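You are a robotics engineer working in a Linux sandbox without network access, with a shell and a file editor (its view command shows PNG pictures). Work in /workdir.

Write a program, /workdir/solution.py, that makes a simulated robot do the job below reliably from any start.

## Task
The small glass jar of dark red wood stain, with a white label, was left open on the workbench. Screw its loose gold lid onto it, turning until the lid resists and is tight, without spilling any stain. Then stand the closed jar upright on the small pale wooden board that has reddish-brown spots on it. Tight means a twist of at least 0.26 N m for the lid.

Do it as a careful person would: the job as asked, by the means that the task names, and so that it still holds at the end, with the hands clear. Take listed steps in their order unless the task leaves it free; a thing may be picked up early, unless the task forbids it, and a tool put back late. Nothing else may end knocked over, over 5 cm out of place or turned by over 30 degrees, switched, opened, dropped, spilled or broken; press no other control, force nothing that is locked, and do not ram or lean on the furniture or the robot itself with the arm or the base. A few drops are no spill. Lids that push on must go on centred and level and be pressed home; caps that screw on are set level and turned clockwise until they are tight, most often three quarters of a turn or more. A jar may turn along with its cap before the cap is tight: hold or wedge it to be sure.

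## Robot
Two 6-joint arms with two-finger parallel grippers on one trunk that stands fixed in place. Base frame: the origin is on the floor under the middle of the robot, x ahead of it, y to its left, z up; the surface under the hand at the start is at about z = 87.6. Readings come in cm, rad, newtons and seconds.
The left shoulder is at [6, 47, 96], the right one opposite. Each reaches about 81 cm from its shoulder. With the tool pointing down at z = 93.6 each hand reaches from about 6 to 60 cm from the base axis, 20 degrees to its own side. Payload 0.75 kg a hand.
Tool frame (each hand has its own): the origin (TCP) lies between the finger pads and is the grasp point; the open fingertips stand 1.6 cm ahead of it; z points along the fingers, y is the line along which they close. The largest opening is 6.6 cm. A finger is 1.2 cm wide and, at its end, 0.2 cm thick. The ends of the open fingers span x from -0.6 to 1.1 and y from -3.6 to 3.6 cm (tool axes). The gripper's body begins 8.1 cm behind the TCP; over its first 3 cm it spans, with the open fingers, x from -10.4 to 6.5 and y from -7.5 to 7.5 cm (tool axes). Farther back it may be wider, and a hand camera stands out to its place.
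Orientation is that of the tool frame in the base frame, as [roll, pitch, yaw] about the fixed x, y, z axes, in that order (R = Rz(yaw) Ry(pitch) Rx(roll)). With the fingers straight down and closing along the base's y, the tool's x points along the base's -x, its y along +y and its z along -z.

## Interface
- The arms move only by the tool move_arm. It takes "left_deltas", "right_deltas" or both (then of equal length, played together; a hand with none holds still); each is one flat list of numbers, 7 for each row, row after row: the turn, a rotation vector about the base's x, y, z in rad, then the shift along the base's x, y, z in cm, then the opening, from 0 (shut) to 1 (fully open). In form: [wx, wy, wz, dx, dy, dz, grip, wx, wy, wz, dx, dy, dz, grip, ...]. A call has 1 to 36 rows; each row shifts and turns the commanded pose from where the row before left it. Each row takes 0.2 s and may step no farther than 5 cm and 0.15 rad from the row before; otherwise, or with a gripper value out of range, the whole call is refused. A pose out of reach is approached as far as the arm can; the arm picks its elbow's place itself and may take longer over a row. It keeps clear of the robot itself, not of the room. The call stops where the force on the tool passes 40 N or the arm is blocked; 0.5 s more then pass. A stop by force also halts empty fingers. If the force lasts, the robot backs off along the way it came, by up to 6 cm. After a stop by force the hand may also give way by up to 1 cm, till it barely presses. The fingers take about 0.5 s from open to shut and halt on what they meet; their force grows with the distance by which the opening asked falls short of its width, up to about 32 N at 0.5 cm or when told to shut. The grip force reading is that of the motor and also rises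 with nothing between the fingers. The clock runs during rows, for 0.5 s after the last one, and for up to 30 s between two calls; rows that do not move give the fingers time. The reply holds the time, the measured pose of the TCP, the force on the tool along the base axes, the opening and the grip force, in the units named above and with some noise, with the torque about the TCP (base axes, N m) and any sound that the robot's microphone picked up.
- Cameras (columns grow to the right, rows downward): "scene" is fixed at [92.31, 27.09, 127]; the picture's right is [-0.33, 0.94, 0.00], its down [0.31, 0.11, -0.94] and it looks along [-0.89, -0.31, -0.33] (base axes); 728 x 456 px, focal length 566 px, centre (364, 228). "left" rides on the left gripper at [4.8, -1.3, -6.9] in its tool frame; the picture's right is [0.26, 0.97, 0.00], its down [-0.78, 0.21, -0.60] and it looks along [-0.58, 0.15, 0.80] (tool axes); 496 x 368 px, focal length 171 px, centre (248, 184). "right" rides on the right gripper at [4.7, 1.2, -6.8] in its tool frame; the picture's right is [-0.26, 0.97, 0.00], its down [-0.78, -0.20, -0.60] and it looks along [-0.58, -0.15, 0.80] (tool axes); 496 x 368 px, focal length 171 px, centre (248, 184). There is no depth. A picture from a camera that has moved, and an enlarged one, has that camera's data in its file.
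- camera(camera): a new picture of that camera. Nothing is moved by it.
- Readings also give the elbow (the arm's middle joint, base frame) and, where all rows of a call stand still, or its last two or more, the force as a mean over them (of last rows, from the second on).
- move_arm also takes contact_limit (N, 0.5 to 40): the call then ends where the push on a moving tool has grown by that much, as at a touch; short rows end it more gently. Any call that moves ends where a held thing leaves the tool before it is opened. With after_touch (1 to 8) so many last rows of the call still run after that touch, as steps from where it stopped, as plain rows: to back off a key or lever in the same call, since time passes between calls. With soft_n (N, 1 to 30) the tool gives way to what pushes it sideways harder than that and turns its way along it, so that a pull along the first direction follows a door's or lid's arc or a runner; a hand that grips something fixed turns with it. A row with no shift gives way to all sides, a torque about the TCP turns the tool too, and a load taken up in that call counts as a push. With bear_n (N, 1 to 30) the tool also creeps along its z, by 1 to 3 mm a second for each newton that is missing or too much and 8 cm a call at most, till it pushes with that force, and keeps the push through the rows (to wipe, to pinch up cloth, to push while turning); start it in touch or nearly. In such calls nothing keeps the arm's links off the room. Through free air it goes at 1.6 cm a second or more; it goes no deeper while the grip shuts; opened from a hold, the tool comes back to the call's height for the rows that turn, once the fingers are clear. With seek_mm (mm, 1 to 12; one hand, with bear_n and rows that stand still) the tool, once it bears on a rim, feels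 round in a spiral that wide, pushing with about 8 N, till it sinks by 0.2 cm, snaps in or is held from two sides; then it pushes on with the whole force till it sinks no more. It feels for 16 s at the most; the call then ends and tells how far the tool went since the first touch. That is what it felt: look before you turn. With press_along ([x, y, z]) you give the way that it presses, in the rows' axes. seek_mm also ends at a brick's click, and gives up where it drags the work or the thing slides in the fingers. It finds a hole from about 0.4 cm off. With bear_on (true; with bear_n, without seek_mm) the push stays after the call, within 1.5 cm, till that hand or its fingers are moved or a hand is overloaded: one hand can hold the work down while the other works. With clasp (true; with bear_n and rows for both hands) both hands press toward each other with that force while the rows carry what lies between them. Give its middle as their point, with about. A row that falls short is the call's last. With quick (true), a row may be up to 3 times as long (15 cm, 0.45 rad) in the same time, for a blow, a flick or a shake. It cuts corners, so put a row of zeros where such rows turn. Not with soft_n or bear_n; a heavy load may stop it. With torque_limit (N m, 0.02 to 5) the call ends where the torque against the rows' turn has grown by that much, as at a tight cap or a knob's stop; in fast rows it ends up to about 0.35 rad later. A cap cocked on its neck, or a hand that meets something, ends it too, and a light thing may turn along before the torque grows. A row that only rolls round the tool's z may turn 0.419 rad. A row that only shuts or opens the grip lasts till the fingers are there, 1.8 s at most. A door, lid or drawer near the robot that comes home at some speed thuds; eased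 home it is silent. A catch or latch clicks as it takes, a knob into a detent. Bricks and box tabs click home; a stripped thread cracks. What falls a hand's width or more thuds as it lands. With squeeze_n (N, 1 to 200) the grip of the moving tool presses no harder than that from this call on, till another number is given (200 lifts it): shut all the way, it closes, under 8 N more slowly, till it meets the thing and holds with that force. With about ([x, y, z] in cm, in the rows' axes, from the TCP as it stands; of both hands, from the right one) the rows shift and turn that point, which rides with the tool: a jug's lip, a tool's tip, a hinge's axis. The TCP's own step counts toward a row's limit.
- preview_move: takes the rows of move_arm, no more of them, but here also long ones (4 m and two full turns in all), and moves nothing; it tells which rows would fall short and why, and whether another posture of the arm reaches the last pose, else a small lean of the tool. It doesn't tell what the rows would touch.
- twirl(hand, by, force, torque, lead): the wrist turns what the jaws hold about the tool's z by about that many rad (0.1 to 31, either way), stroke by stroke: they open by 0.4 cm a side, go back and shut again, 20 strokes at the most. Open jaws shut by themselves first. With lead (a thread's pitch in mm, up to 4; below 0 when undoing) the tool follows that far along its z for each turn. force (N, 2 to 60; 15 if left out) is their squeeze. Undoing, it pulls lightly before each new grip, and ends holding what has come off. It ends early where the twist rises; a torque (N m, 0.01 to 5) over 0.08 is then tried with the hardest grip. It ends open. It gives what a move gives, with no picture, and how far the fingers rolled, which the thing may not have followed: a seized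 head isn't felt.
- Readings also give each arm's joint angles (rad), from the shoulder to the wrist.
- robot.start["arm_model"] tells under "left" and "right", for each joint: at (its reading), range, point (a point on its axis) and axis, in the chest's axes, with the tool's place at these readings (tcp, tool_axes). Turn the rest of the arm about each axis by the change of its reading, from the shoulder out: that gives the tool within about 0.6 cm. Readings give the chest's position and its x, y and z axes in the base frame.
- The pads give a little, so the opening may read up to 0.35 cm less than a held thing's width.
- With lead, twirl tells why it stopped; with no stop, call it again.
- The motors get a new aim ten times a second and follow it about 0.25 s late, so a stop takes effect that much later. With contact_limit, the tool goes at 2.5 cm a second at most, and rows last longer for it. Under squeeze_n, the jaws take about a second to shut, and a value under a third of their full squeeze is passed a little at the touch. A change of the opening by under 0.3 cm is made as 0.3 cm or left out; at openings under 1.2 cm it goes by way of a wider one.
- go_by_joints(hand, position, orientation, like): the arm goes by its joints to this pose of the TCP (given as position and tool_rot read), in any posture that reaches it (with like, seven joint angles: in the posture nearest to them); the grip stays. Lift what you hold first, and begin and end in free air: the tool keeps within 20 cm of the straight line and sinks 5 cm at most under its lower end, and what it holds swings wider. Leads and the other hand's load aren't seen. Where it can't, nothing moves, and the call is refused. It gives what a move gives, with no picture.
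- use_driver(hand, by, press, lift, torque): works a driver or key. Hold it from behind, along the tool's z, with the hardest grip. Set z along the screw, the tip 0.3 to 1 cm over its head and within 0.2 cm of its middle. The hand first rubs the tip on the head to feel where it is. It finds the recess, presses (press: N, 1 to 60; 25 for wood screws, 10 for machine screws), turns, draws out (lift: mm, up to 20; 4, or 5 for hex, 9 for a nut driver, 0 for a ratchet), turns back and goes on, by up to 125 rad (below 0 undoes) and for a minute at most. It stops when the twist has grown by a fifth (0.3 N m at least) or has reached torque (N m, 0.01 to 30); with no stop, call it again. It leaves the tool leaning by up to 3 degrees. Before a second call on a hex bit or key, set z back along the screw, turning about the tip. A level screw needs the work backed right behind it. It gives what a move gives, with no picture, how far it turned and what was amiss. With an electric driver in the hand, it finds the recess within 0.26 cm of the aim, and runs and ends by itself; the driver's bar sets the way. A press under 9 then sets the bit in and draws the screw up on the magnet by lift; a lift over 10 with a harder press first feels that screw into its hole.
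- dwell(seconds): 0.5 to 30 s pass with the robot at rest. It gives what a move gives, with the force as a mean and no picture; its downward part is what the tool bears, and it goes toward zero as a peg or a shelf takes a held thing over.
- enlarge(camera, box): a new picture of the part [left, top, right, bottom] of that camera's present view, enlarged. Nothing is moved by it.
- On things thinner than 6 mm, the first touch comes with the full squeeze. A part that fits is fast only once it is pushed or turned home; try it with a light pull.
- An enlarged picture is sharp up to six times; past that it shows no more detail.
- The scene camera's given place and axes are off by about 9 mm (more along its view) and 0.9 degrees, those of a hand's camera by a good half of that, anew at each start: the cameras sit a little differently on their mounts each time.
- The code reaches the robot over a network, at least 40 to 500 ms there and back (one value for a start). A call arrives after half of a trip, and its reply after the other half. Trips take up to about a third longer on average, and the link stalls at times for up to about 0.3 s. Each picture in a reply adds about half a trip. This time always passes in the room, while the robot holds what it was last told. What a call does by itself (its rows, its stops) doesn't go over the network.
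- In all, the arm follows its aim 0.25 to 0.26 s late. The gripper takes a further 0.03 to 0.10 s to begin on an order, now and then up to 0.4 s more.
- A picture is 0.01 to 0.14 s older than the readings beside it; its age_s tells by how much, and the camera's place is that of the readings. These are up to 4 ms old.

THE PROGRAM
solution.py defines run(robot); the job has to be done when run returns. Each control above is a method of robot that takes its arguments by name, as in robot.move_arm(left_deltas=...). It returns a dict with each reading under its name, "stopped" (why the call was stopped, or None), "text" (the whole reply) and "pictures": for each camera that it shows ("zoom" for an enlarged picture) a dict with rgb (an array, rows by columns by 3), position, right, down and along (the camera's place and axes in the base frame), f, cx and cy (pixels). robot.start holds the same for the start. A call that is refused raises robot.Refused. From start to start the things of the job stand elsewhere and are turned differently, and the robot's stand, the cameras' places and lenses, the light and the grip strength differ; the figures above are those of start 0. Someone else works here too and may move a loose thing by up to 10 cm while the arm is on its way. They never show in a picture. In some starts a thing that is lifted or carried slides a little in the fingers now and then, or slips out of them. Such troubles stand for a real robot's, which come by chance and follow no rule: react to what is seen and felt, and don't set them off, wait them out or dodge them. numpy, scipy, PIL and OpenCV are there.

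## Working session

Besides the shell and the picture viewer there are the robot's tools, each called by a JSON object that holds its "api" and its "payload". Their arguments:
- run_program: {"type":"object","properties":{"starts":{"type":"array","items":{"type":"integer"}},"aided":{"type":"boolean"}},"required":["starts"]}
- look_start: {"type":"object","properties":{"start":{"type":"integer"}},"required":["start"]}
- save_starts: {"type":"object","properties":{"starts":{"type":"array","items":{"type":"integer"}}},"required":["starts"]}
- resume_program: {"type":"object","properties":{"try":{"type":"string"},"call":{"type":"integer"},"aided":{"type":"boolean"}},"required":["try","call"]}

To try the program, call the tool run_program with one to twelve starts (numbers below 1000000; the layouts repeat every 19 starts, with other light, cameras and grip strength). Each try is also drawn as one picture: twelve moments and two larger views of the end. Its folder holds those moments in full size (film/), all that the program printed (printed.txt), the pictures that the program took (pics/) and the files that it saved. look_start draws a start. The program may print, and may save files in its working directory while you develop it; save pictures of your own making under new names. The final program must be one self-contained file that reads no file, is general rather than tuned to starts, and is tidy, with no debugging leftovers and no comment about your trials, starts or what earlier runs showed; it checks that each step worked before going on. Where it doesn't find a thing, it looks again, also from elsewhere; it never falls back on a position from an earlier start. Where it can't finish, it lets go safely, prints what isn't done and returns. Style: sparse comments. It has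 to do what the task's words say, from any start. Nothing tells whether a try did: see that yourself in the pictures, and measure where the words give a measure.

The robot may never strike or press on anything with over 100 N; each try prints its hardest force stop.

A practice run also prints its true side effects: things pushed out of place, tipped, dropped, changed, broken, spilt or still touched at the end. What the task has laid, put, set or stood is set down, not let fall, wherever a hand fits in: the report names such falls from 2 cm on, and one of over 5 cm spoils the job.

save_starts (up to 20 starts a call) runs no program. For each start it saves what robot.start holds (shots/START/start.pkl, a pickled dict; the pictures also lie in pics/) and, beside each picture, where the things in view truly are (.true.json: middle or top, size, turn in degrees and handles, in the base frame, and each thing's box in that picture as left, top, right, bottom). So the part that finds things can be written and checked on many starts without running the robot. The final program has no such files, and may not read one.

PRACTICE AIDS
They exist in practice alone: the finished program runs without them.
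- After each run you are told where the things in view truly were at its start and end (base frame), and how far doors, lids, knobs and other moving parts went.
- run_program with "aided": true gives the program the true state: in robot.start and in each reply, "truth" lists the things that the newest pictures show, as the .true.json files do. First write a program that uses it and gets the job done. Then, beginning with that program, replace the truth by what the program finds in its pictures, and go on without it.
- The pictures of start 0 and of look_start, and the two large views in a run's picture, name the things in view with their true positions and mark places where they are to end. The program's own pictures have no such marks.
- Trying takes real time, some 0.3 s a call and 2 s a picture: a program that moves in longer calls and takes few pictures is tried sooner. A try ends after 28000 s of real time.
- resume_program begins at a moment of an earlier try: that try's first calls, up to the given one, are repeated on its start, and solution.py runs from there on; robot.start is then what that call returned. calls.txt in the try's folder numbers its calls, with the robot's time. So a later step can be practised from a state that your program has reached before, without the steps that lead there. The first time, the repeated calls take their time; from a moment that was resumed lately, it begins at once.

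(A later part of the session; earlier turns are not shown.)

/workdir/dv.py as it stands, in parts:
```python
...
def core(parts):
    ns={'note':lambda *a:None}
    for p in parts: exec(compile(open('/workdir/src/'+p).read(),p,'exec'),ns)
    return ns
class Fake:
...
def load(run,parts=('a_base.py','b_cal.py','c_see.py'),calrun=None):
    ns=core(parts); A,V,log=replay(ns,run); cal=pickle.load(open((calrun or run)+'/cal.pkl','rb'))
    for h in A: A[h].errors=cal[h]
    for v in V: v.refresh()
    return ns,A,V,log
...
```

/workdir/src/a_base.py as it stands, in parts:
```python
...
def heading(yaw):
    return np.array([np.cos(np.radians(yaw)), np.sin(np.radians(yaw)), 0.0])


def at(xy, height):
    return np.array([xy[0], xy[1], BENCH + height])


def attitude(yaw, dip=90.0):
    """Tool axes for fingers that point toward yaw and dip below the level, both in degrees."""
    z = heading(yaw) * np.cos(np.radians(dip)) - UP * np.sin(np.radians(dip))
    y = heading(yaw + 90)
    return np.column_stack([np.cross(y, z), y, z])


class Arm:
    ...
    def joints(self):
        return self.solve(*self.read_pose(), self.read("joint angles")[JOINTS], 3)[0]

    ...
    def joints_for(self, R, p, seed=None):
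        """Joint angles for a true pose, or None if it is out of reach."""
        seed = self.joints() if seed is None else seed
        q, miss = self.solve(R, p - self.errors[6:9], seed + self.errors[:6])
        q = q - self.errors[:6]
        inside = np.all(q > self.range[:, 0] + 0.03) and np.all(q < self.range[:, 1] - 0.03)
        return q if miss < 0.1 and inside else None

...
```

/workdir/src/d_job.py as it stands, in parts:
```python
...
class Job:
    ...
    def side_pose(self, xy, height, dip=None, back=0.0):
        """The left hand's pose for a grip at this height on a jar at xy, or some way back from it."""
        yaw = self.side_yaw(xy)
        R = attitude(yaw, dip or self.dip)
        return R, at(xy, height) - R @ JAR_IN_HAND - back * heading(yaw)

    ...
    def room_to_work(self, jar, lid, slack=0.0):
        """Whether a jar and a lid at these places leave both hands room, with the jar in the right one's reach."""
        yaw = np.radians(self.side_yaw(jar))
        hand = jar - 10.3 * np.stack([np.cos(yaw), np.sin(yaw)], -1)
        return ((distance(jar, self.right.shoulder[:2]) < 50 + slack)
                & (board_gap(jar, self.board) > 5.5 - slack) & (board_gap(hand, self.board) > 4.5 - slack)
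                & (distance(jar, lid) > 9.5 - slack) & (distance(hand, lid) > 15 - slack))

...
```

```bash
cd /workdir; export OMP_NUM_THREADS=1; cat > t_room.py <<'E'
from dv import *
ns=core(['a_base.py','b_cal.py','c_see.py','d_job.py']); globals().update(ns)
st=pickle.load(open('runs/012_start4/log.pkl','rb'))[0][2]; job=Job(Fake(st)); r=job.right
for dip in(90,70,55):
  out=[]
  for h in(2,9,13,16,19,22):
    q=r.joints(); d=30
    while True:
        q=r.joints_for(attitude(45,dip),at(r.shoulder[:2]+d*heading(45)[:2],h),q)
        if q is None: break
        d+=.5
    out.append((h,d-.5))
  print(dip,out)
l=job.left
for dip,h in((14,5.2),(27,5.2),(27,13.5),(50,16)):
  for az in(-80,-50,-20):
    q=l.joints_for(*job.side_pose(l.shoulder[:2]+50*heading(az)[:2],16,50)); q=l.joints_for(*job.side_pose(l.shoulder[:2]+50*heading(az)[:2],h,dip),q); lim=[]
    for sg in(-1,1):
      d=50; qq=q
      while qq is not None and 10<d<100:
        d+=sg; qq=l.joints_for(*job.side_pose(l.shoulder[:2]+d*heading(az)[:2],h,dip),qq)
      lim.append(d-sg)
    print('left',dip,h,az,lim,end=' | ')
  print()
rng=np.random.default_rng(0); G=np.stack(np.meshgrid(np.arange(15,67,.8),np.arange(-35,45,.8)),-1).reshape(-1,2)
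for moved in(0,1):
  cnt=np.zeros(3); N=1500
  for _ in range(N):
    lid=np.array([rng.choice([34,34,39,44]),rng.choice([-10,-15,-20])],float)
    B=G[(G[:,0]>lid[0]-12.5+5)&(G[:,1]>lid[1]-10+5)&(G[:,0]<lid[0]+15)]
    while True:
        job.board=(np.array([rng.uniform(lid[0]-8,lid[0]+12),rng.uniform(lid[1]+20,32)]),rng.uniform(0,180))
        if job.board[0][0]-abs(8*np.cos(np.radians(job.board[1])))>lid[0]-15: break
    if moved:
        d=rng.uniform(4,10)*heading(rng.uniform(0,360))[:2]
        if rng.random()<.5: lid=lid+d
        else: job.board=(job.board[0]+d,job.board[1])
    cnt+=[job.room_to_work(B,lid,s).any() for s in(0,.7,1.3)]
  print('moved',moved,cnt/N)
E
python3 t_room.py
```

```text
90 [(2, 59.0), (9, 57.0), (13, 55.5), (16, 54.0), (19, 52.0), (22, 50.5)]
70 [(2, 66.0), (9, 64.0), (13, 62.5), (16, 61.5), (19, 59.5), (22, 58.0)]
55 [(2, 71.0), (9, 69.5), (13, 68.0), (16, 67.0), (19, 65.5), (22, 64.0)]
left 14 5.2 -80 [17, 76] | left 14 5.2 -50 [11, 76] | left 14 5.2 -20 [11, 76] | 
left 27 5.2 -80 [16, 75] | left 27 5.2 -50 [11, 75] | left 27 5.2 -20 [11, 75] | 
left 27 13.5 -80 [16, 74] | left 27 13.5 -50 [11, 74] | left 27 13.5 -20 [11, 74] | 
left 50 16 -80 [11, 66] | left 50 16 -50 [11, 66] | left 50 16 -20 [11, 66] | 
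moved 0 [0.82 0.91 1.  ]
moved 1 [0.8  0.87 0.95]
```

```bash
cd /workdir && ls -la . src && cat build.sh && cat src/a_base.py
```

```text
.:
total 244
drwxr-xr-x  8 agent agent  4096 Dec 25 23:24 .
drwxr-xr-x 22 root  root   4096 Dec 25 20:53 ..
-rw-r--r--  1 agent agent  1781 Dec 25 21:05 ba.py
-rw-r--r--  1 agent agent  4082 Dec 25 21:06 ba2.py
-rw-r--r--  1 agent agent   702 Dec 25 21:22 bl.py
-rw-r--r--  1 agent agent    71 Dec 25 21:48 build.sh
-rw-r--r--  1 agent agent  1813 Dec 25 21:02 devlib.py
-rw-r--r--  1 agent agent  2001 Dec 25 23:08 dv.py
-rw-r--r--  1 agent agent   936 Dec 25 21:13 exp.py
-rw-r--r--  1 agent agent  5004 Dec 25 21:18 fing.py
-rw-r--r--  1 agent agent  1574 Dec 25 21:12 fit1.py
-rw-r--r--  1 agent agent  1794 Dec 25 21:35 fit2.py
-rw-r--r--  1 agent agent   880 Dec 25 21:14 meas.py
-rw-r--r--  1 agent agent   708 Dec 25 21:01 mont.py
-rw-r--r--  1 agent agent  1388 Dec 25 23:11 o1.txt
-rw-r--r--  1 agent agent  1408 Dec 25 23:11 o2.txt
drwxr-xr-x  3 agent agent  4096 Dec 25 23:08 old
drwxr-xr-x  2 agent agent  4096 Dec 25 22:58 pics
drwxr-xr-x 39 agent agent  4096 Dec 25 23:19 runs
drwxr-xr-x 21 agent agent  4096 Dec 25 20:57 shots
-rw-r--r--  1 agent agent 47324 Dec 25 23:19 solution.py
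drwxr-xr-x  2 agent agent  4096 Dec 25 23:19 src
drwxr-xr-x  3 agent agent  4096 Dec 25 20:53 start0
-rw-r--r--  1 agent agent   980 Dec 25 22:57 summ.py
-rw-r--r--  1 agent agent   374 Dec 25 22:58 t_b1.py
-rw-r--r--  1 agent agent   546 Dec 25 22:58 t_b2.py
-rw-r--r--  1 agent agent   704 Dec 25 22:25 t_c1.py
-rw-r--r--  1 agent agent   326 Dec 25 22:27 t_c2.py
-rw-r--r--  1 agent agent  1121 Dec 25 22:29 t_c3.py
-rw-r--r--  1 agent agent   510 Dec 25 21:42 t_cal.py
-rw-r--r--  1 agent agent   662 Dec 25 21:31 t_cal2.py
-rw-r--r--  1 agent agent  1253 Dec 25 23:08 t_cal3.py
-rw-r--r--  1 agent agent   797 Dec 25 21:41 t_col.py
-rw-r--r--  1 agent agent   626 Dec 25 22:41 t_fr.py
-rw-r--r--  1 agent agent   676 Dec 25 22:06 t_lead.py
-rw-r--r--  1 agent agent   889 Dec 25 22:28 t_lead2.py
-rw-r--r--  1 agent agent   465 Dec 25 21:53 t_log.py
-rw-r--r--  1 agent agent   404 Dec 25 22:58 t_mv.py
-rw-r--r--  1 agent agent   347 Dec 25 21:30 t_nom.py
-rw-r--r--  1 agent agent  1138 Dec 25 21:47 t_reach.py
-rw-r--r--  1 agent agent  1736 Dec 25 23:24 t_room.py
-rw-r--r--  1 agent agent  1986 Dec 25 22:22 t_sag.py
-rw-r--r--  1 agent agent  2169 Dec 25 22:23 t_sag2.py
-rw-r--r--  1 agent agent  2079 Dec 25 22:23 t_sag3.py
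-rw-r--r--  1 agent agent  1076 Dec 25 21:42 t_see.py
-rw-r--r--  1 agent agent   501 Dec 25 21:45 t_see2.py
-rw-r--r--  1 agent agent   693 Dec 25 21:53 t_see3.py
-rw-r--r--  1 agent agent   828 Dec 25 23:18 t_sl.py
-rw-r--r--  1 agent agent   605 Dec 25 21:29 t_tip.py

src:
total 96
drwxr-xr-x 2 agent agent  4096 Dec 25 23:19 .
drwxr-xr-x 8 agent agent  4096 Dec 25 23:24 ..
-rw-r--r-- 1 agent agent 10239 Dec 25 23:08 a_base.py
-rw-r--r-- 1 agent agent  8154 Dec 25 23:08 b_cal.py
-rw-r--r-- 1 agent agent  7175 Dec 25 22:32 c_see.py
-rw-r--r-- 1 agent agent 18769 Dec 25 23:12 d_job.py
-rw-r--r-- 1 agent agent  1498 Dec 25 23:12 dev_rec.py
-rw-r--r-- 1 agent agent   983 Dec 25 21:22 e_bl.py
-rw-r--r-- 1 agent agent  1944 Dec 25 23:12 e_cock.py
-rw-r--r-- 1 agent agent  3715 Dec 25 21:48 e_m1.py
-rw-r--r-- 1 agent agent  1918 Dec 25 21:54 e_m2.py
-rw-r--r-- 1 agent agent  1123 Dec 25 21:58 e_m3.py
-rw-r--r-- 1 agent agent  1558 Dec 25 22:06 e_m4.py
-rw-r--r-- 1 agent agent   685 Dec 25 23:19 e_press.py
-rw-r--r-- 1 agent agent   978 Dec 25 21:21 e_survey.py
-rw-r--r-- 1 agent agent   804 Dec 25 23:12 z_dev.py
cd /workdir/src; cat a_base.py b_cal.py c_see.py "$@" > ../solution.py
"""Screw the lid onto the stain jar and stand the jar on the spotted board.

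The left hand holds the jar from the side, the right hand turns the lid from above. Both arms are first
calibrated against the grain of the bench top. Lengths are in cm, angles in rad unless marked as degrees.
"""
import itertools

import cv2
import numpy as np
from scipy.ndimage import map_coordinates
from scipy.optimize import least_squares
from scipy.spatial.transform import Rotation

BENCH = 87.6
JAR_R, JAR_H, NECK_R = 2.97, 8.8, 2.24
LID_R, LID_H = 2.55, 1.5
BOARD_L, BOARD_W, BOARD_H = 16.0, 7.0, 2.0
TIP = 1.6
UP = np.array([0.0, 0.0, 1.0])
JOINTS = [0, 1, 3, 4, 5, 6]
BACKLASH = np.array([0.0026, 0.017, 0.006, 0.0022, 0.0026, 0.0035])
SAG = np.array([0.0, -0.019, -0.004, 0.0, 0.0, 0.0])  # how far the joints' commands lead them against gravity


class Trouble(Exception):
    """A step that could not be done."""


def turn(vector):
    return Rotation.from_rotvec(vector).as_matrix()


def rotvec(matrix):
    return Rotation.from_matrix(matrix).as_rotvec()


def norm(vector):
    return float(np.linalg.norm(vector))


def heading(yaw):
    return np.array([np.cos(np.radians(yaw)), np.sin(np.radians(yaw)), 0.0])


def at(xy, height):
    return np.array([xy[0], xy[1], BENCH + height])


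def attitude(yaw, dip=90.0):
    """Tool axes for fingers that point toward yaw and dip below the level, both in degrees."""
    z = heading(yaw) * np.cos(np.radians(dip)) - UP * np.sin(np.radians(dip))
    y = heading(yaw + 90)
    return np.column_stack([np.cross(y, z), y, z])


class Arm:
    """One arm. Poses given to it and got from it are true ones, that is, corrected by its calibration."""

    def __init__(self, robot, readings, side):
        self.robot, self.readings, self.side = robot, readings, side
        model = robot.start["arm_model"][side]
        chest, axes = np.array(robot.start["chest position"]), np.array(robot.start["chest axes"])
        self.axes = np.array(model["axis"])[JOINTS] @ axes
        self.axes /= np.linalg.norm(self.axes, axis=1, keepdims=True)
        self.points = np.array(model["point"])[JOINTS] @ axes + chest
        self.zero = np.array(model["at"])[JOINTS]
        self.range = np.array(model["range"])[JOINTS]
        self.tool = turn(rotvec((np.array(model["tool_axes"]) @ axes).T)), np.array(model["tcp"]) @ axes + chest
        self.shoulder = self.points[1]
        self.errors = np.zeros(15)  # joint offsets, base shift, camera turn, camera shift
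        self.sag = SAG
        self.aim = self.joints() + SAG  # the joint angles last commanded
        self.grip = 1.0
        self.mount = View(robot.start["pictures"][side], self).mount

    def chain(self, q):
        """Tool axes and tool point at these joint angles, and the joints' axes and points."""
        R, t, axes, points = np.eye(3), np.zeros(3), [], []
        for axis, point, step in zip(self.axes, self.points, turn(self.axes * (q - self.zero)[:, None])):
            axes.append(R @ axis)
            points.append(R @ point + t)
            R, t = R @ step, t + R @ (point - step @ point)
        return R @ self.tool[0], R @ self.tool[1] + t, (np.array(axes), np.array(points))

    def solve(self, R, p, q, rounds=40):
        """Joint angles near q that give this pose in the uncorrected model, and the miss that remains."""
        weight = np.array([20, 20, 20, 1, 1, 1])
        for _ in range(rounds):
            R0, p0, (axes, points) = self.chain(q)
            miss = np.r_[rotvec(R @ R0.T), p - p0] * weight
            J = (np.c_[axes, np.cross(axes, p0 - points)] * weight).T
            if norm(miss) < 0.003:
                break
            step = np.linalg.solve(J.T @ J + 0.5 * np.eye(6), J.T @ miss)
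            q = q + step * min(1.0, 0.3 / (np.abs(step).max() + 1e-9))
        return q, norm(miss)

    def read(self, name):
        return np.array(self.readings[f"{self.side}_{name}"])

    def read_pose(self):
        return Rotation.from_euler("xyz", self.read("tool_rot")).as_matrix(), self.read("position")

    def joints(self):
        return self.solve(*self.read_pose(), self.read("joint angles")[JOINTS], 3)[0]

    def true_pose(self, q, errors=None):
        errors = self.errors if errors is None else errors
        R, p, _ = self.chain(q + errors[:6])
        return R, p + errors[6:9]

    def pose(self):
        return self.true_pose(self.joints())

    def joints_for(self, R, p, seed=None):
        """Joint angles for a true pose, or None if it is out of reach."""
        seed = self.joints() if seed is None else seed
        q, miss = self.solve(R, p - self.errors[6:9], seed + self.errors[:6])
        q = q - self.errors[:6]
        inside = np.all(q > self.range[:, 0] + 0.03) and np.all(q < self.range[:, 1] - 0.03)
        return q if miss < 0.1 and inside else None

    def rows(self, rows, **options):
        reply = self.robot.move_arm(**{f"{self.side}_deltas": [float(v) for v in np.ravel(rows)]}, **options)
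        self.readings.update(reply)
        if reply["stopped"]:
            note("stopped", self.side, reply["stopped"][:110])
            self.aim = self.joints()
        return reply

    def rest(self, count=2):
        return [[0, 0, 0, 0, 0, 0, self.grip]] * count

    def set_grip(self, grip, squeeze=200):
        self.grip = grip
        self.rows(self.rest(4), squeeze_n=squeeze)

    def holds(self, radius):
        return self.grip == 0 and -0.5 < self.read("finger_gap") - 2 * radius < 0.2

    def command(self, aim, speed=2.5, **options):
        """Take the commanded pose straight to that of these joint angles. Tells whether it got there."""
        (R0, p0, _), (R1, p1, _) = self.chain(self.aim), self.chain(aim)
        step = np.r_[rotvec(R1 @ R0.T), p1 - p0]
        count = int(np.ceil(max(norm(step[:3]) / min(0.14, 0.06 * speed), norm(step[3:]) / speed, 1)))
        for first in range(0, count, 34):
            rows = [[*step / count, self.grip]] * min(34, count - first)
            if self.rows(rows + self.rest(first + 34 >= count), **options)["stopped"]:
                return False
        self.aim = aim
        return True

    def move(self, R, p, speed=2.5, free=True, **options):
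        """One straight move, with each joint's backlash taken up. Unless free, it may end against something."""
        start, goal = self.joints(), self.joints_for(R, p)
        if goal is None:
            raise Trouble(f"the {self.side} hand cannot reach {np.round(p, 1)}")
        R1, p1 = self.true_pose(start)
        before = self.solve(turn(0.1 * rotvec(R1 @ R.T)) @ R, p + 0.1 * (p1 - p) - self.errors[6:9], goal, 8)[0]
        way = goal - (before - self.errors[:6] if norm(p - p1) > 3 else start)
        lead = np.sign(way) * BACKLASH * (np.abs(way) > 0.2 * BACKLASH)
        if not self.command(goal + lead + self.sag, speed, **options):
            return False
        if free:
            now = self.joints()
            followed = ((now - start) * np.sign(lead) > 0.003) & (speed < 1.5)
            slack = np.where(followed, lead, np.clip(goal + lead - now, -1.5 * BACKLASH, 1.5 * BACKLASH))
            self.sag = np.clip(self.aim - now - slack, SAG - 0.03, SAG + 0.03)
        return True

    def go(self, R, p, within=0.4, speed=2.5, **options):
        """Move, then correct until the tool is that near to the pose. A stop or a slip in the fingers ends it."""
        gap = self.read("finger_gap")
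        for _ in range(6):
            if not self.move(R, p, speed, **options) or abs(self.read("finger_gap") - gap) > 0.4:
                return False
            R0, p0 = self.pose()
            note("   go", self.side, p0 - p, np.degrees(rotvec(R0 @ R.T)))
            if norm((p - p0) * [1, 1, 0.5]) < within and norm(rotvec(R @ R0.T)) < 0.012 + 0.05 * within:
                break
            speed = min(speed, 1.0)
        return True

    def look(self):
        return View(self.robot.camera(camera=self.side)["pictures"][self.side], self)

    def look_at(self, point, radius):
        """An enlarged picture of the space around a point."""
        R, p = self.pose()
        spot = (R.T @ (point - p) - self.mount[1] - self.errors[12:]) @ self.mount[0]
        box = zoom_box(self.robot.start["pictures"][self.side], spot, radius)
        return View(self.robot.enlarge(camera=self.side, box=box)["pictures"]["zoom"], self)


def zoom_box(picture, spot, radius):
    size = np.array(picture["rgb"].shape[1::-1])
    middle = spot[:2] / max(spot[2], 1) * picture["f"] + [picture["cx"], picture["cy"]]
    half = size / size[1] * np.clip(picture["f"] * radius * norm(spot) / max(spot[2], 1) ** 2, 30, size[1] / 2)
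    middle = np.clip(middle, half, size - half)
    return [int(v) for v in np.r_[middle - half, middle + half]]


class View:
    """A picture with the pose of the hand camera that took it."""

    def __init__(self, picture, arm):
        self.rgb = np.asarray(picture["rgb"], np.float32)
        self.f, self.centre = picture["f"], np.array([picture["cx"], picture["cy"]]) - 0.5
        self.arm, self.q, self.gap = arm, arm.joints(), float(arm.read("finger_gap"))
        self.tool = R, p = arm.chain(self.q)[:2]
        axes = turn(rotvec(np.column_stack([picture[k] for k in ("right", "down", "along")])))
        self.mount = R.T @ axes, R.T @ (np.array(picture["position"]) - p)
        self.refresh()

    def pose(self, errors):
        R, p = self.arm.true_pose(self.q, errors)
        return R @ turn(errors[9:12]) @ self.mount[0], p + R @ (self.mount[1] + errors[12:])

    def refresh(self):
        self.R, self.t = self.pose(self.arm.errors)

    def project(self, points):
        local = (points - self.t) @ self.R
        return local[..., :2] / np.maximum(local[..., 2:], 0.01) * self.f + self.centre

    def shows(self, pixels, margin=2):
        return np.all((pixels > margin) & (pixels < np.array(self.rgb.shape[1::-1]) - 1 - margin), axis=-1)


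def sample(image, pixels):
    """The image's values at any array of pixel places."""
    where = [pixels[..., 1], pixels[..., 0]]
    if image.ndim == 2:
        return map_coordinates(image, where, order=1, mode="nearest")
    return np.stack([sample(image[..., k], pixels) for k in range(image.shape[2])], -1)
```

```bash
cd /workdir && cat src/b_cal.py src/c_see.py
```

```text
class Plan:
    """A picture laid flat on a level plane."""
    STEP, CORNER, SIZE = 0.1, np.array([15.0, -35.0]), (520, 800)

    def __init__(self, view, height=0.0):
        self.view = view
        place = np.column_stack([[self.STEP, 0, 0], [0, self.STEP, 0], at(self.CORNER, height) - view.t])
        lens = np.array([[view.f, 0, view.centre[0]], [0, view.f, view.centre[1]], [0, 0, 1]])
        H = lens @ view.R.T @ place
        self.rgb = cv2.warpPerspective(view.rgb, H, self.SIZE, flags=cv2.INTER_CUBIC | cv2.WARP_INVERSE_MAP)
        x, y = np.meshgrid(*map(np.arange, self.SIZE))
        foot = (view.t[:2] - self.CORNER) / self.STEP
        near = np.hypot(x - foot[0], y - foot[1]) * self.STEP < 2.2 * (view.t[2] - BENCH)
        self.seen = near & (H[2, 0] * x + H[2, 1] * y + H[2, 2] > 1)
        red, green, blue = np.moveaxis(self.rgb, -1, 0)
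        self.wood = self.seen & (red > 60) & (red > 1.15 * blue) & (green > 0.5 * red)

    def grain(self):
        """The fine pattern of the wood, and where it is valid."""
        mask = cv2.erode(self.wood.astype(np.float32), np.ones((7, 7)))
        level = np.log(np.maximum(self.rgb[..., 1], 0) + 10) * mask
        fine, coarse = (cv2.GaussianBlur(level, (0, 0), s) / (cv2.GaussianBlur(mask, (0, 0), s) + 1e-4) for s in (1.5, 10))
        return np.tanh((fine - coarse) / 0.03) * mask, mask

    def ray(self, x, y):
        return self.view.R.T @ (at(self.CORNER + self.STEP * np.array([x, y]), 0) - self.view.t)


def match_grain(first, second, search, half=18):
    """Places of like patches in two plans, each with the root of its sharpness matrix."""
    (A, mask_a), (B, mask_b) = first, second
    k = 2 if search > 6 else 1
    A, mask_a, B, mask_b, search, half = A[::k, ::k], mask_a[::k, ::k], B[::k, ::k], mask_b[::k, ::k], search // k, half // k
    both = cv2.blur(mask_a * mask_b, (2 * half + 1,) * 2)
    wide = half + search
    for y, x in itertools.product(*(range(wide + 1, n - wide - 1, 26 // k) for n in A.shape)):
        if both[y, x] < 0.97:
            continue
        fit = cv2.matchTemplate(B[y - wide:y + wide + 1, x - wide:x + wide + 1],
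                                A[y - half:y + half + 1, x - half:x + half + 1], cv2.TM_CCOEFF_NORMED)
        _, best, _, (u, v) = cv2.minMaxLoc(fit)
        if best < 0.65 or not (0 < u < 2 * search and 0 < v < 2 * search):
            continue
        w = fit[v - 1:v + 2, u - 1:u + 2].astype(float)
        cross = (w[2, 2] + w[0, 0] - w[0, 2] - w[2, 0]) / 4
        bend = -np.array([[w[1, 2] + w[1, 0] - 2 * w[1, 1], cross], [cross, w[2, 1] + w[0, 1] - 2 * w[1, 1]]])
        if np.linalg.eigvalsh(bend)[0] < 1e-4:
            continue
        du, dv = np.linalg.solve(bend, np.array([w[1, 2] - w[1, 0], w[2, 1] - w[0, 1]]) / 2)
        if max(abs(du), abs(dv)) < 1.5:
            root = np.linalg.cholesky(bend / (1.05 - best)).T / k
            yield (k * x, k * y), (k * (x + u - search + du), k * (y + v - search + dv)), root


class Fingertips:
    """The outline of the fingertips in a hand's pictures, which tells where its camera really sits."""

    def __init__(self, views):
        self.view = views[-1]
        self.mount = [np.mean(part, axis=0) for part in zip(*(v.mount for v in views))]
        self.image = np.percentile([v.rgb[..., 0] for v in views], 75, axis=0)
        lines = []
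        for side in (-1, 1):
            near, far = np.array([0.8, self.view.gap / 2, TIP]), np.array([-0.18, self.view.gap / 2, TIP])
            outer = near + [0, 0.19, 0]
            ends = [(near, far), (far, far + [-0.69, 0.19, -2]), (outer, outer + [0.41, 0.85, -2])]
            lines += list(np.array(ends) * [1, side, 1])
        self.lines = np.array(lines)
        self.found = None

    def outline(self, camera_turn, camera_shift):
        local = (self.lines - (self.mount[1] + camera_shift)[..., None, None, :]) @ (turn(camera_turn) @ self.mount[0])
        ends = local[..., :2] / local[..., 2:] * self.view.f + self.view.centre
        start, way = ends[..., :1, :], ends[..., 1:, :] - ends[..., :1, :]
        pixels = start + way * np.linspace(0.2, 0.85, 6)[:, None]
        return pixels, way[..., ::-1] * [1, -1] / np.linalg.norm(way, axis=-1, keepdims=True)

    def search(self):
        shifts = np.array(list(itertools.product(np.arange(-1.6, 1.6, 0.08), np.arange(-1.6, 1.6, 0.08),
                                                 np.arange(-2.1, 2.2, 0.15))))
        level = np.log(cv2.GaussianBlur(self.image, (0, 0), 0.8) + 30)
        pixels, normals = self.outline(np.zeros(3), shifts)
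        pixels = pixels[..., ::2, :]
        step = np.abs(sample(level, pixels + 1.5 * normals) - sample(level, pixels - 1.5 * normals))
        return shifts[step.sum((1, 2)).argmax()]

    def measure(self, errors):
        pixels, normals = self.outline(errors[9:12], errors[12:])
        offsets = np.arange(-4, 4.1, 0.25)
        profile = sample(self.image, pixels[..., None, :] + normals[..., None, :] * offsets[:, None])
        step = np.abs(profile[..., 4:] - profile[..., :-4])
        weight = np.maximum(step - 0.5 * step.max(-1, keepdims=True), 1e-9)
        self.found = pixels + normals * (weight @ offsets[2:-2] / weight.sum(-1))[..., None]
        self.clear = step.max(-1) > 10

    def misses(self, errors):
        pixels, normals = self.outline(errors[9:12], errors[12:])
        return (((self.found - pixels) * normals).sum(-1) * self.clear).ravel()


def soften(misses):
    return misses / (1 + (misses ** 2).sum(-1, keepdims=True)) ** 0.35


def calibrate(views, arms):
    """Fit the errors of both arms and their cameras so that the pictures agree. Tells whether they do."""
    spread = np.tile([0.012, 0.012, 0.012, 0.06, 0.05, 0.06] + [1.2] * 3 + [0.008] * 3 + [0.7] * 3, 2)
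    tips = [Fingertips([v for v in views if v.arm is arm]) for arm in arms]
    for arm, tip in zip(arms, tips):
        arm.errors[12:] = tip.search()
    arm_of = np.array([arms.index(v.arm) for v in views])
    heights = np.array([v.pose(np.zeros(15))[1][2] - BENCH for v in views])

    def patch_misses(x):
        errors = np.split(x, 2)
        R, t = map(np.array, zip(*(v.pose(errors[k]) for v, k in zip(views, arm_of))))
        way = np.einsum("npij,npj->npi", R[pairs], rays)
        spots = t[pairs, :2] + way[..., :2] * (BENCH - t[pairs, 2:]) / way[..., 2:]
        scale = np.mean((t[:, 2] - BENCH) / heights)
        return np.einsum("nij,nj->ni", roots, spots[:, 0] - spots[:, 1]) * 30 / scale

    def misses(x):
        errors = np.split(x, 2)
        parts = [soften(patch_misses(x)), x / spread]
        for arm, tip, e in zip(arms, tips, errors):
            parts.append(12 * soften(tip.misses(e)[:, None]))
            parts.append(np.mean([arm.true_pose(v.q, e)[1] - v.tool[1] for v in views if v.arm is arm], 0) / 0.4)
        return np.concatenate([np.ravel(part) for part in parts])

    for search, across in ((20, False), (28, True), (8, True), (4, True)):
        for view in views:
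            view.refresh()
        for arm, tip in zip(arms, tips):
            tip.measure(arm.errors)
        plans = [Plan(view) for view in views]
        grains = [plan.grain() for plan in plans]
        found = [((i, j), (plans[i].ray(*a), plans[j].ray(*b)), root)
                 for i, j in itertools.combinations(range(len(views)), 2) if across or arm_of[i] == arm_of[j]
                 for a, b, root in match_grain(grains[i], grains[j], search)]
        if len(found) < 100:
            return False
        pairs, rays, roots = map(np.array, zip(*found))
        x = least_squares(misses, np.concatenate([a.errors for a in arms]), x_scale=spread, max_nfev=12, ftol=1e-4).x
        for arm, errors in zip(arms, np.split(x, 2)):
            arm.errors = errors
    for view in views:
        view.refresh()
    good = arm_of[pairs[np.linalg.norm(patch_misses(x), axis=1) < 1]]
    counts = [np.sum(np.all(np.sort(good) == pair, axis=1)) for pair in ([0, 0], [1, 1], [0, 1])]
    tip_misses = [np.mean(tip.clear.ravel() & (np.abs(tip.misses(arm.errors)) < 0.8)) for arm, tip in zip(arms, tips)]
    return min(counts) >= 40 and min(tip_misses) > 0.7


def tints(rgb):
    """How golden (below zero: red), how pale and how blue a colour is. Light and shade hardly change them."""
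    level = np.log(np.maximum(rgb, 0) + 8)
    pale, blue = level[..., 1] - level[..., 0], level[..., 2] - level[..., 0]
    return pale - 0.25 * blue, pale, blue


class Mosaic:
    """A feature of several pictures, averaged on a level plane."""

    def __init__(self, views, height, feature, darkest=45):
        total = count = 0
        for view in views:
            plan = Plan(view, height)
            valid = plan.seen & (plan.rgb[..., 0] > darkest)
            total, count = total + feature(plan) * valid, count + valid
        self.seen = (count > 0).astype(np.float32)[::2, ::2]
        self.image = (total / np.maximum(count, 1)).astype(np.float32)[::2, ::2]
        self.x, self.y = np.meshgrid(*[np.arange(-50, 51) * 2 * Plan.STEP] * 2)
        self.places = Plan.CORNER + 2 * Plan.STEP * np.indices(self.image.shape).transpose(1, 2, 0)[..., ::-1]

    def mean(self, shape, least=0.5):
        """The mean under a shape laid at each place, NaN where too little of it is seen."""
        kernel = shape.astype(np.float32) / shape.sum()
        total, share = (cv2.filter2D(a, -1, kernel, borderType=cv2.BORDER_CONSTANT) for a in (self.image, self.seen))
        return np.where(share > least, total / np.maximum(share, 1e-3), np.nan)

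    def ring(self, inner, outer, least=0.5):
        return self.mean((np.hypot(self.x, self.y) >= inner) & (np.hypot(self.x, self.y) < outer), least)

    def peak(self, score, last=None):
        """The best score and its place. Places far from the last one count for less."""
        score = np.nan_to_num(score, nan=-np.inf)
        if last is not None:
            score = score - 0.02 * np.maximum(np.linalg.norm(self.places - last, axis=-1) - 12, 0)
        return score.max(), self.places.reshape(-1, 2)[score.argmax()]


def above_wood(tint, span):
    """A feature that tells, from 0 to 1, how far a tint lies beyond that of the bench."""
    def feature(plan):
        value = tints(plan.rgb)[tint]
        usual = np.median(value[plan.wood]) if plan.wood.any() else 0
        return np.clip((value - usual) / span, 0, 1)
    return feature


def spot_lid(views, last=None, height=LID_H):
    gold = Mosaic(views, height, above_wood(0, 0.09))
    score, xy = gold.peak(gold.ring(0, 2.3, 0.6) - gold.ring(2.8, 3.8, 0.4), last)
    note("spot_lid", xy, score)
    return xy if score > 0.4 else None


def spot_jar(views, last=None, height=JAR_H):
    red = Mosaic(views, height, lambda plan: np.clip(-0.6 - 4 * tints(plan.rgb)[0], 0, 1), darkest=22)
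    rim = red.ring(1.9, NECK_R, 0.6) - 0.6 * red.ring(2.6, 3.3, 0.4) - 0.4 * red.ring(4.5, 5.5, 0.2)
    score, xy = red.peak(rim, last)
    note("spot_jar", xy, score)
    return xy if score > 0.35 else None


def spot_board(views, last=None):
    """The middle and yaw of the pale board: the one with red spots, or the one near where it last was."""
    pale = Mosaic(views, BOARD_H, above_wood(1, 0.08), darkest=70)
    if last is None:
        penalty = Mosaic(views, BOARD_H, above_wood(0, -0.15), darkest=70).ring(0, 2.5)
        penalty = np.where(penalty > 0.08, 0, np.nan)
    else:
        penalty = np.linalg.norm(pale.places - last[0], axis=-1)
        penalty = np.where(penalty < 13, 0.01 * penalty, np.nan)
    found = []
    for yaw in range(0, 180, 5):
        outside = board_gap(np.stack([pale.x, pale.y], -1), (0, yaw))
        score = pale.mean((outside < 0) & (outside > -1.5)) - pale.mean((outside > 0) & (outside < 1.5), 0.4)
        found.append((*pale.peak(score - penalty), yaw))
    score, xy, yaw = max(found, key=lambda item: item[0])
    note("spot_board", xy, yaw, score)
    return (xy, yaw) if score > 0.5 else None


def board_gap(xy, board):
    """How far outside the board's edge these places lie."""
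    middle, yaw = board
    along, across = (np.abs((xy - middle) @ heading(yaw + quarter)[:2]) for quarter in (0, 90))
    return np.maximum(along - BOARD_L / 2, across - BOARD_W / 2)


def lathe(*profile):
    """Points on a round surface with this profile of (radius, height)."""
    angles = np.radians(np.arange(0, 360, 3))
    return np.concatenate([np.c_[r * np.cos(angles), r * np.sin(angles), z + 0 * angles] for r, z in profile])


RIM = lathe((NECK_R, -0.05))
LID_TOP = lathe((2.5, -0.05))


def outline(view, points):
    """Which points lie on the outline of their picture, and its outward normals there."""
    pixels = view.project(points)
    hull = cv2.convexHull(pixels.astype(np.float32))[:, 0].astype(float)
    normals = (np.roll(hull, -1, 0) - hull)[:, ::-1] * [1, -1]
    normals /= np.linalg.norm(normals, axis=1, keepdims=True)
    beyond = pixels @ normals.T - (hull * normals).sum(1)
    chosen = np.flatnonzero(beyond.max(1) > -0.15)
    _, first = np.unique(np.round(pixels[chosen] / 4), axis=0, return_index=True)
    return chosen[first], normals[beyond[chosen[first]].argmax(1)]


def rim_edge(inner, outer):
    return (inner - outer) @ [1, -1.5, 0] / (8 + 0.1 * inner[..., 0]) * (tints(inner)[0] < -0.3)


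def lid_edge(inner, outer):
    golden = np.clip(tints(inner)[0] - tints(outer)[0], -0.05, 0.2) / 0.04
    shade = np.abs(np.log((inner[..., 0] + 8) / (outer[..., 0] + 8))) / 0.3
    return (golden + np.minimum(shade, 0.9)) * (inner[..., 0] > 45)


def fit_outline(views, shape, edge, place, free=2, reach=1.0):
    """Shift a shape along its first axes till its outline lies on the edges in the pictures.

    Gives its place and the share of the outline that was found there.
    """
    place = np.array(place, float)
    images = [cv2.GaussianBlur(view.rgb, (0, 0), 1) for view in views]
    for span in (reach, reach / 2, 0.3, 0.2):
        marks = []
        for view, image in zip(views, images):
            chosen, normals = outline(view, shape + place)
            pixels = view.project(shape[chosen] + place)
            scale = view.f / norm(place + shape.mean(0) - view.t)
            offsets = np.arange(-1, 1.001, 0.02) * max(span * scale, 3)
            line = pixels[:, None] + normals[:, None] * offsets[:, None]
            step = edge(*(sample(image, line + normals[:, None] * side) for side in (-2, 2))) * view.shows(line)
            nearby = np.abs(offsets - offsets[(step - 1e-3 * np.abs(offsets)).argmax(1), None]) < 4
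            weight = np.maximum(step - 0.5 * step.max(1, keepdims=True), 1e-9) * nearby
            found = pixels + normals * (weight @ offsets / weight.sum(1))[:, None]
            marks.append((view, shape[chosen], found, normals / scale, step.max(1) > 1))
        start = place

        def misses(shift):
            moved = start + np.r_[shift, np.zeros(3 - free)]
            parts = [((v.project(p + moved) - f) * n).sum(1)[clear] for v, p, f, n, clear in marks]
            return np.concatenate([*parts, 0.02 * shift])

        result = least_squares(misses, np.zeros(free), loss="cauchy", f_scale=span / 5)
        place = start + np.r_[result.x, np.zeros(3 - free)]
    fit_outline.marks = marks  # DEV
    return place, np.sum(np.abs(result.fun[:-free]) < 0.1) / sum(len(mark[1]) for mark in marks)
```

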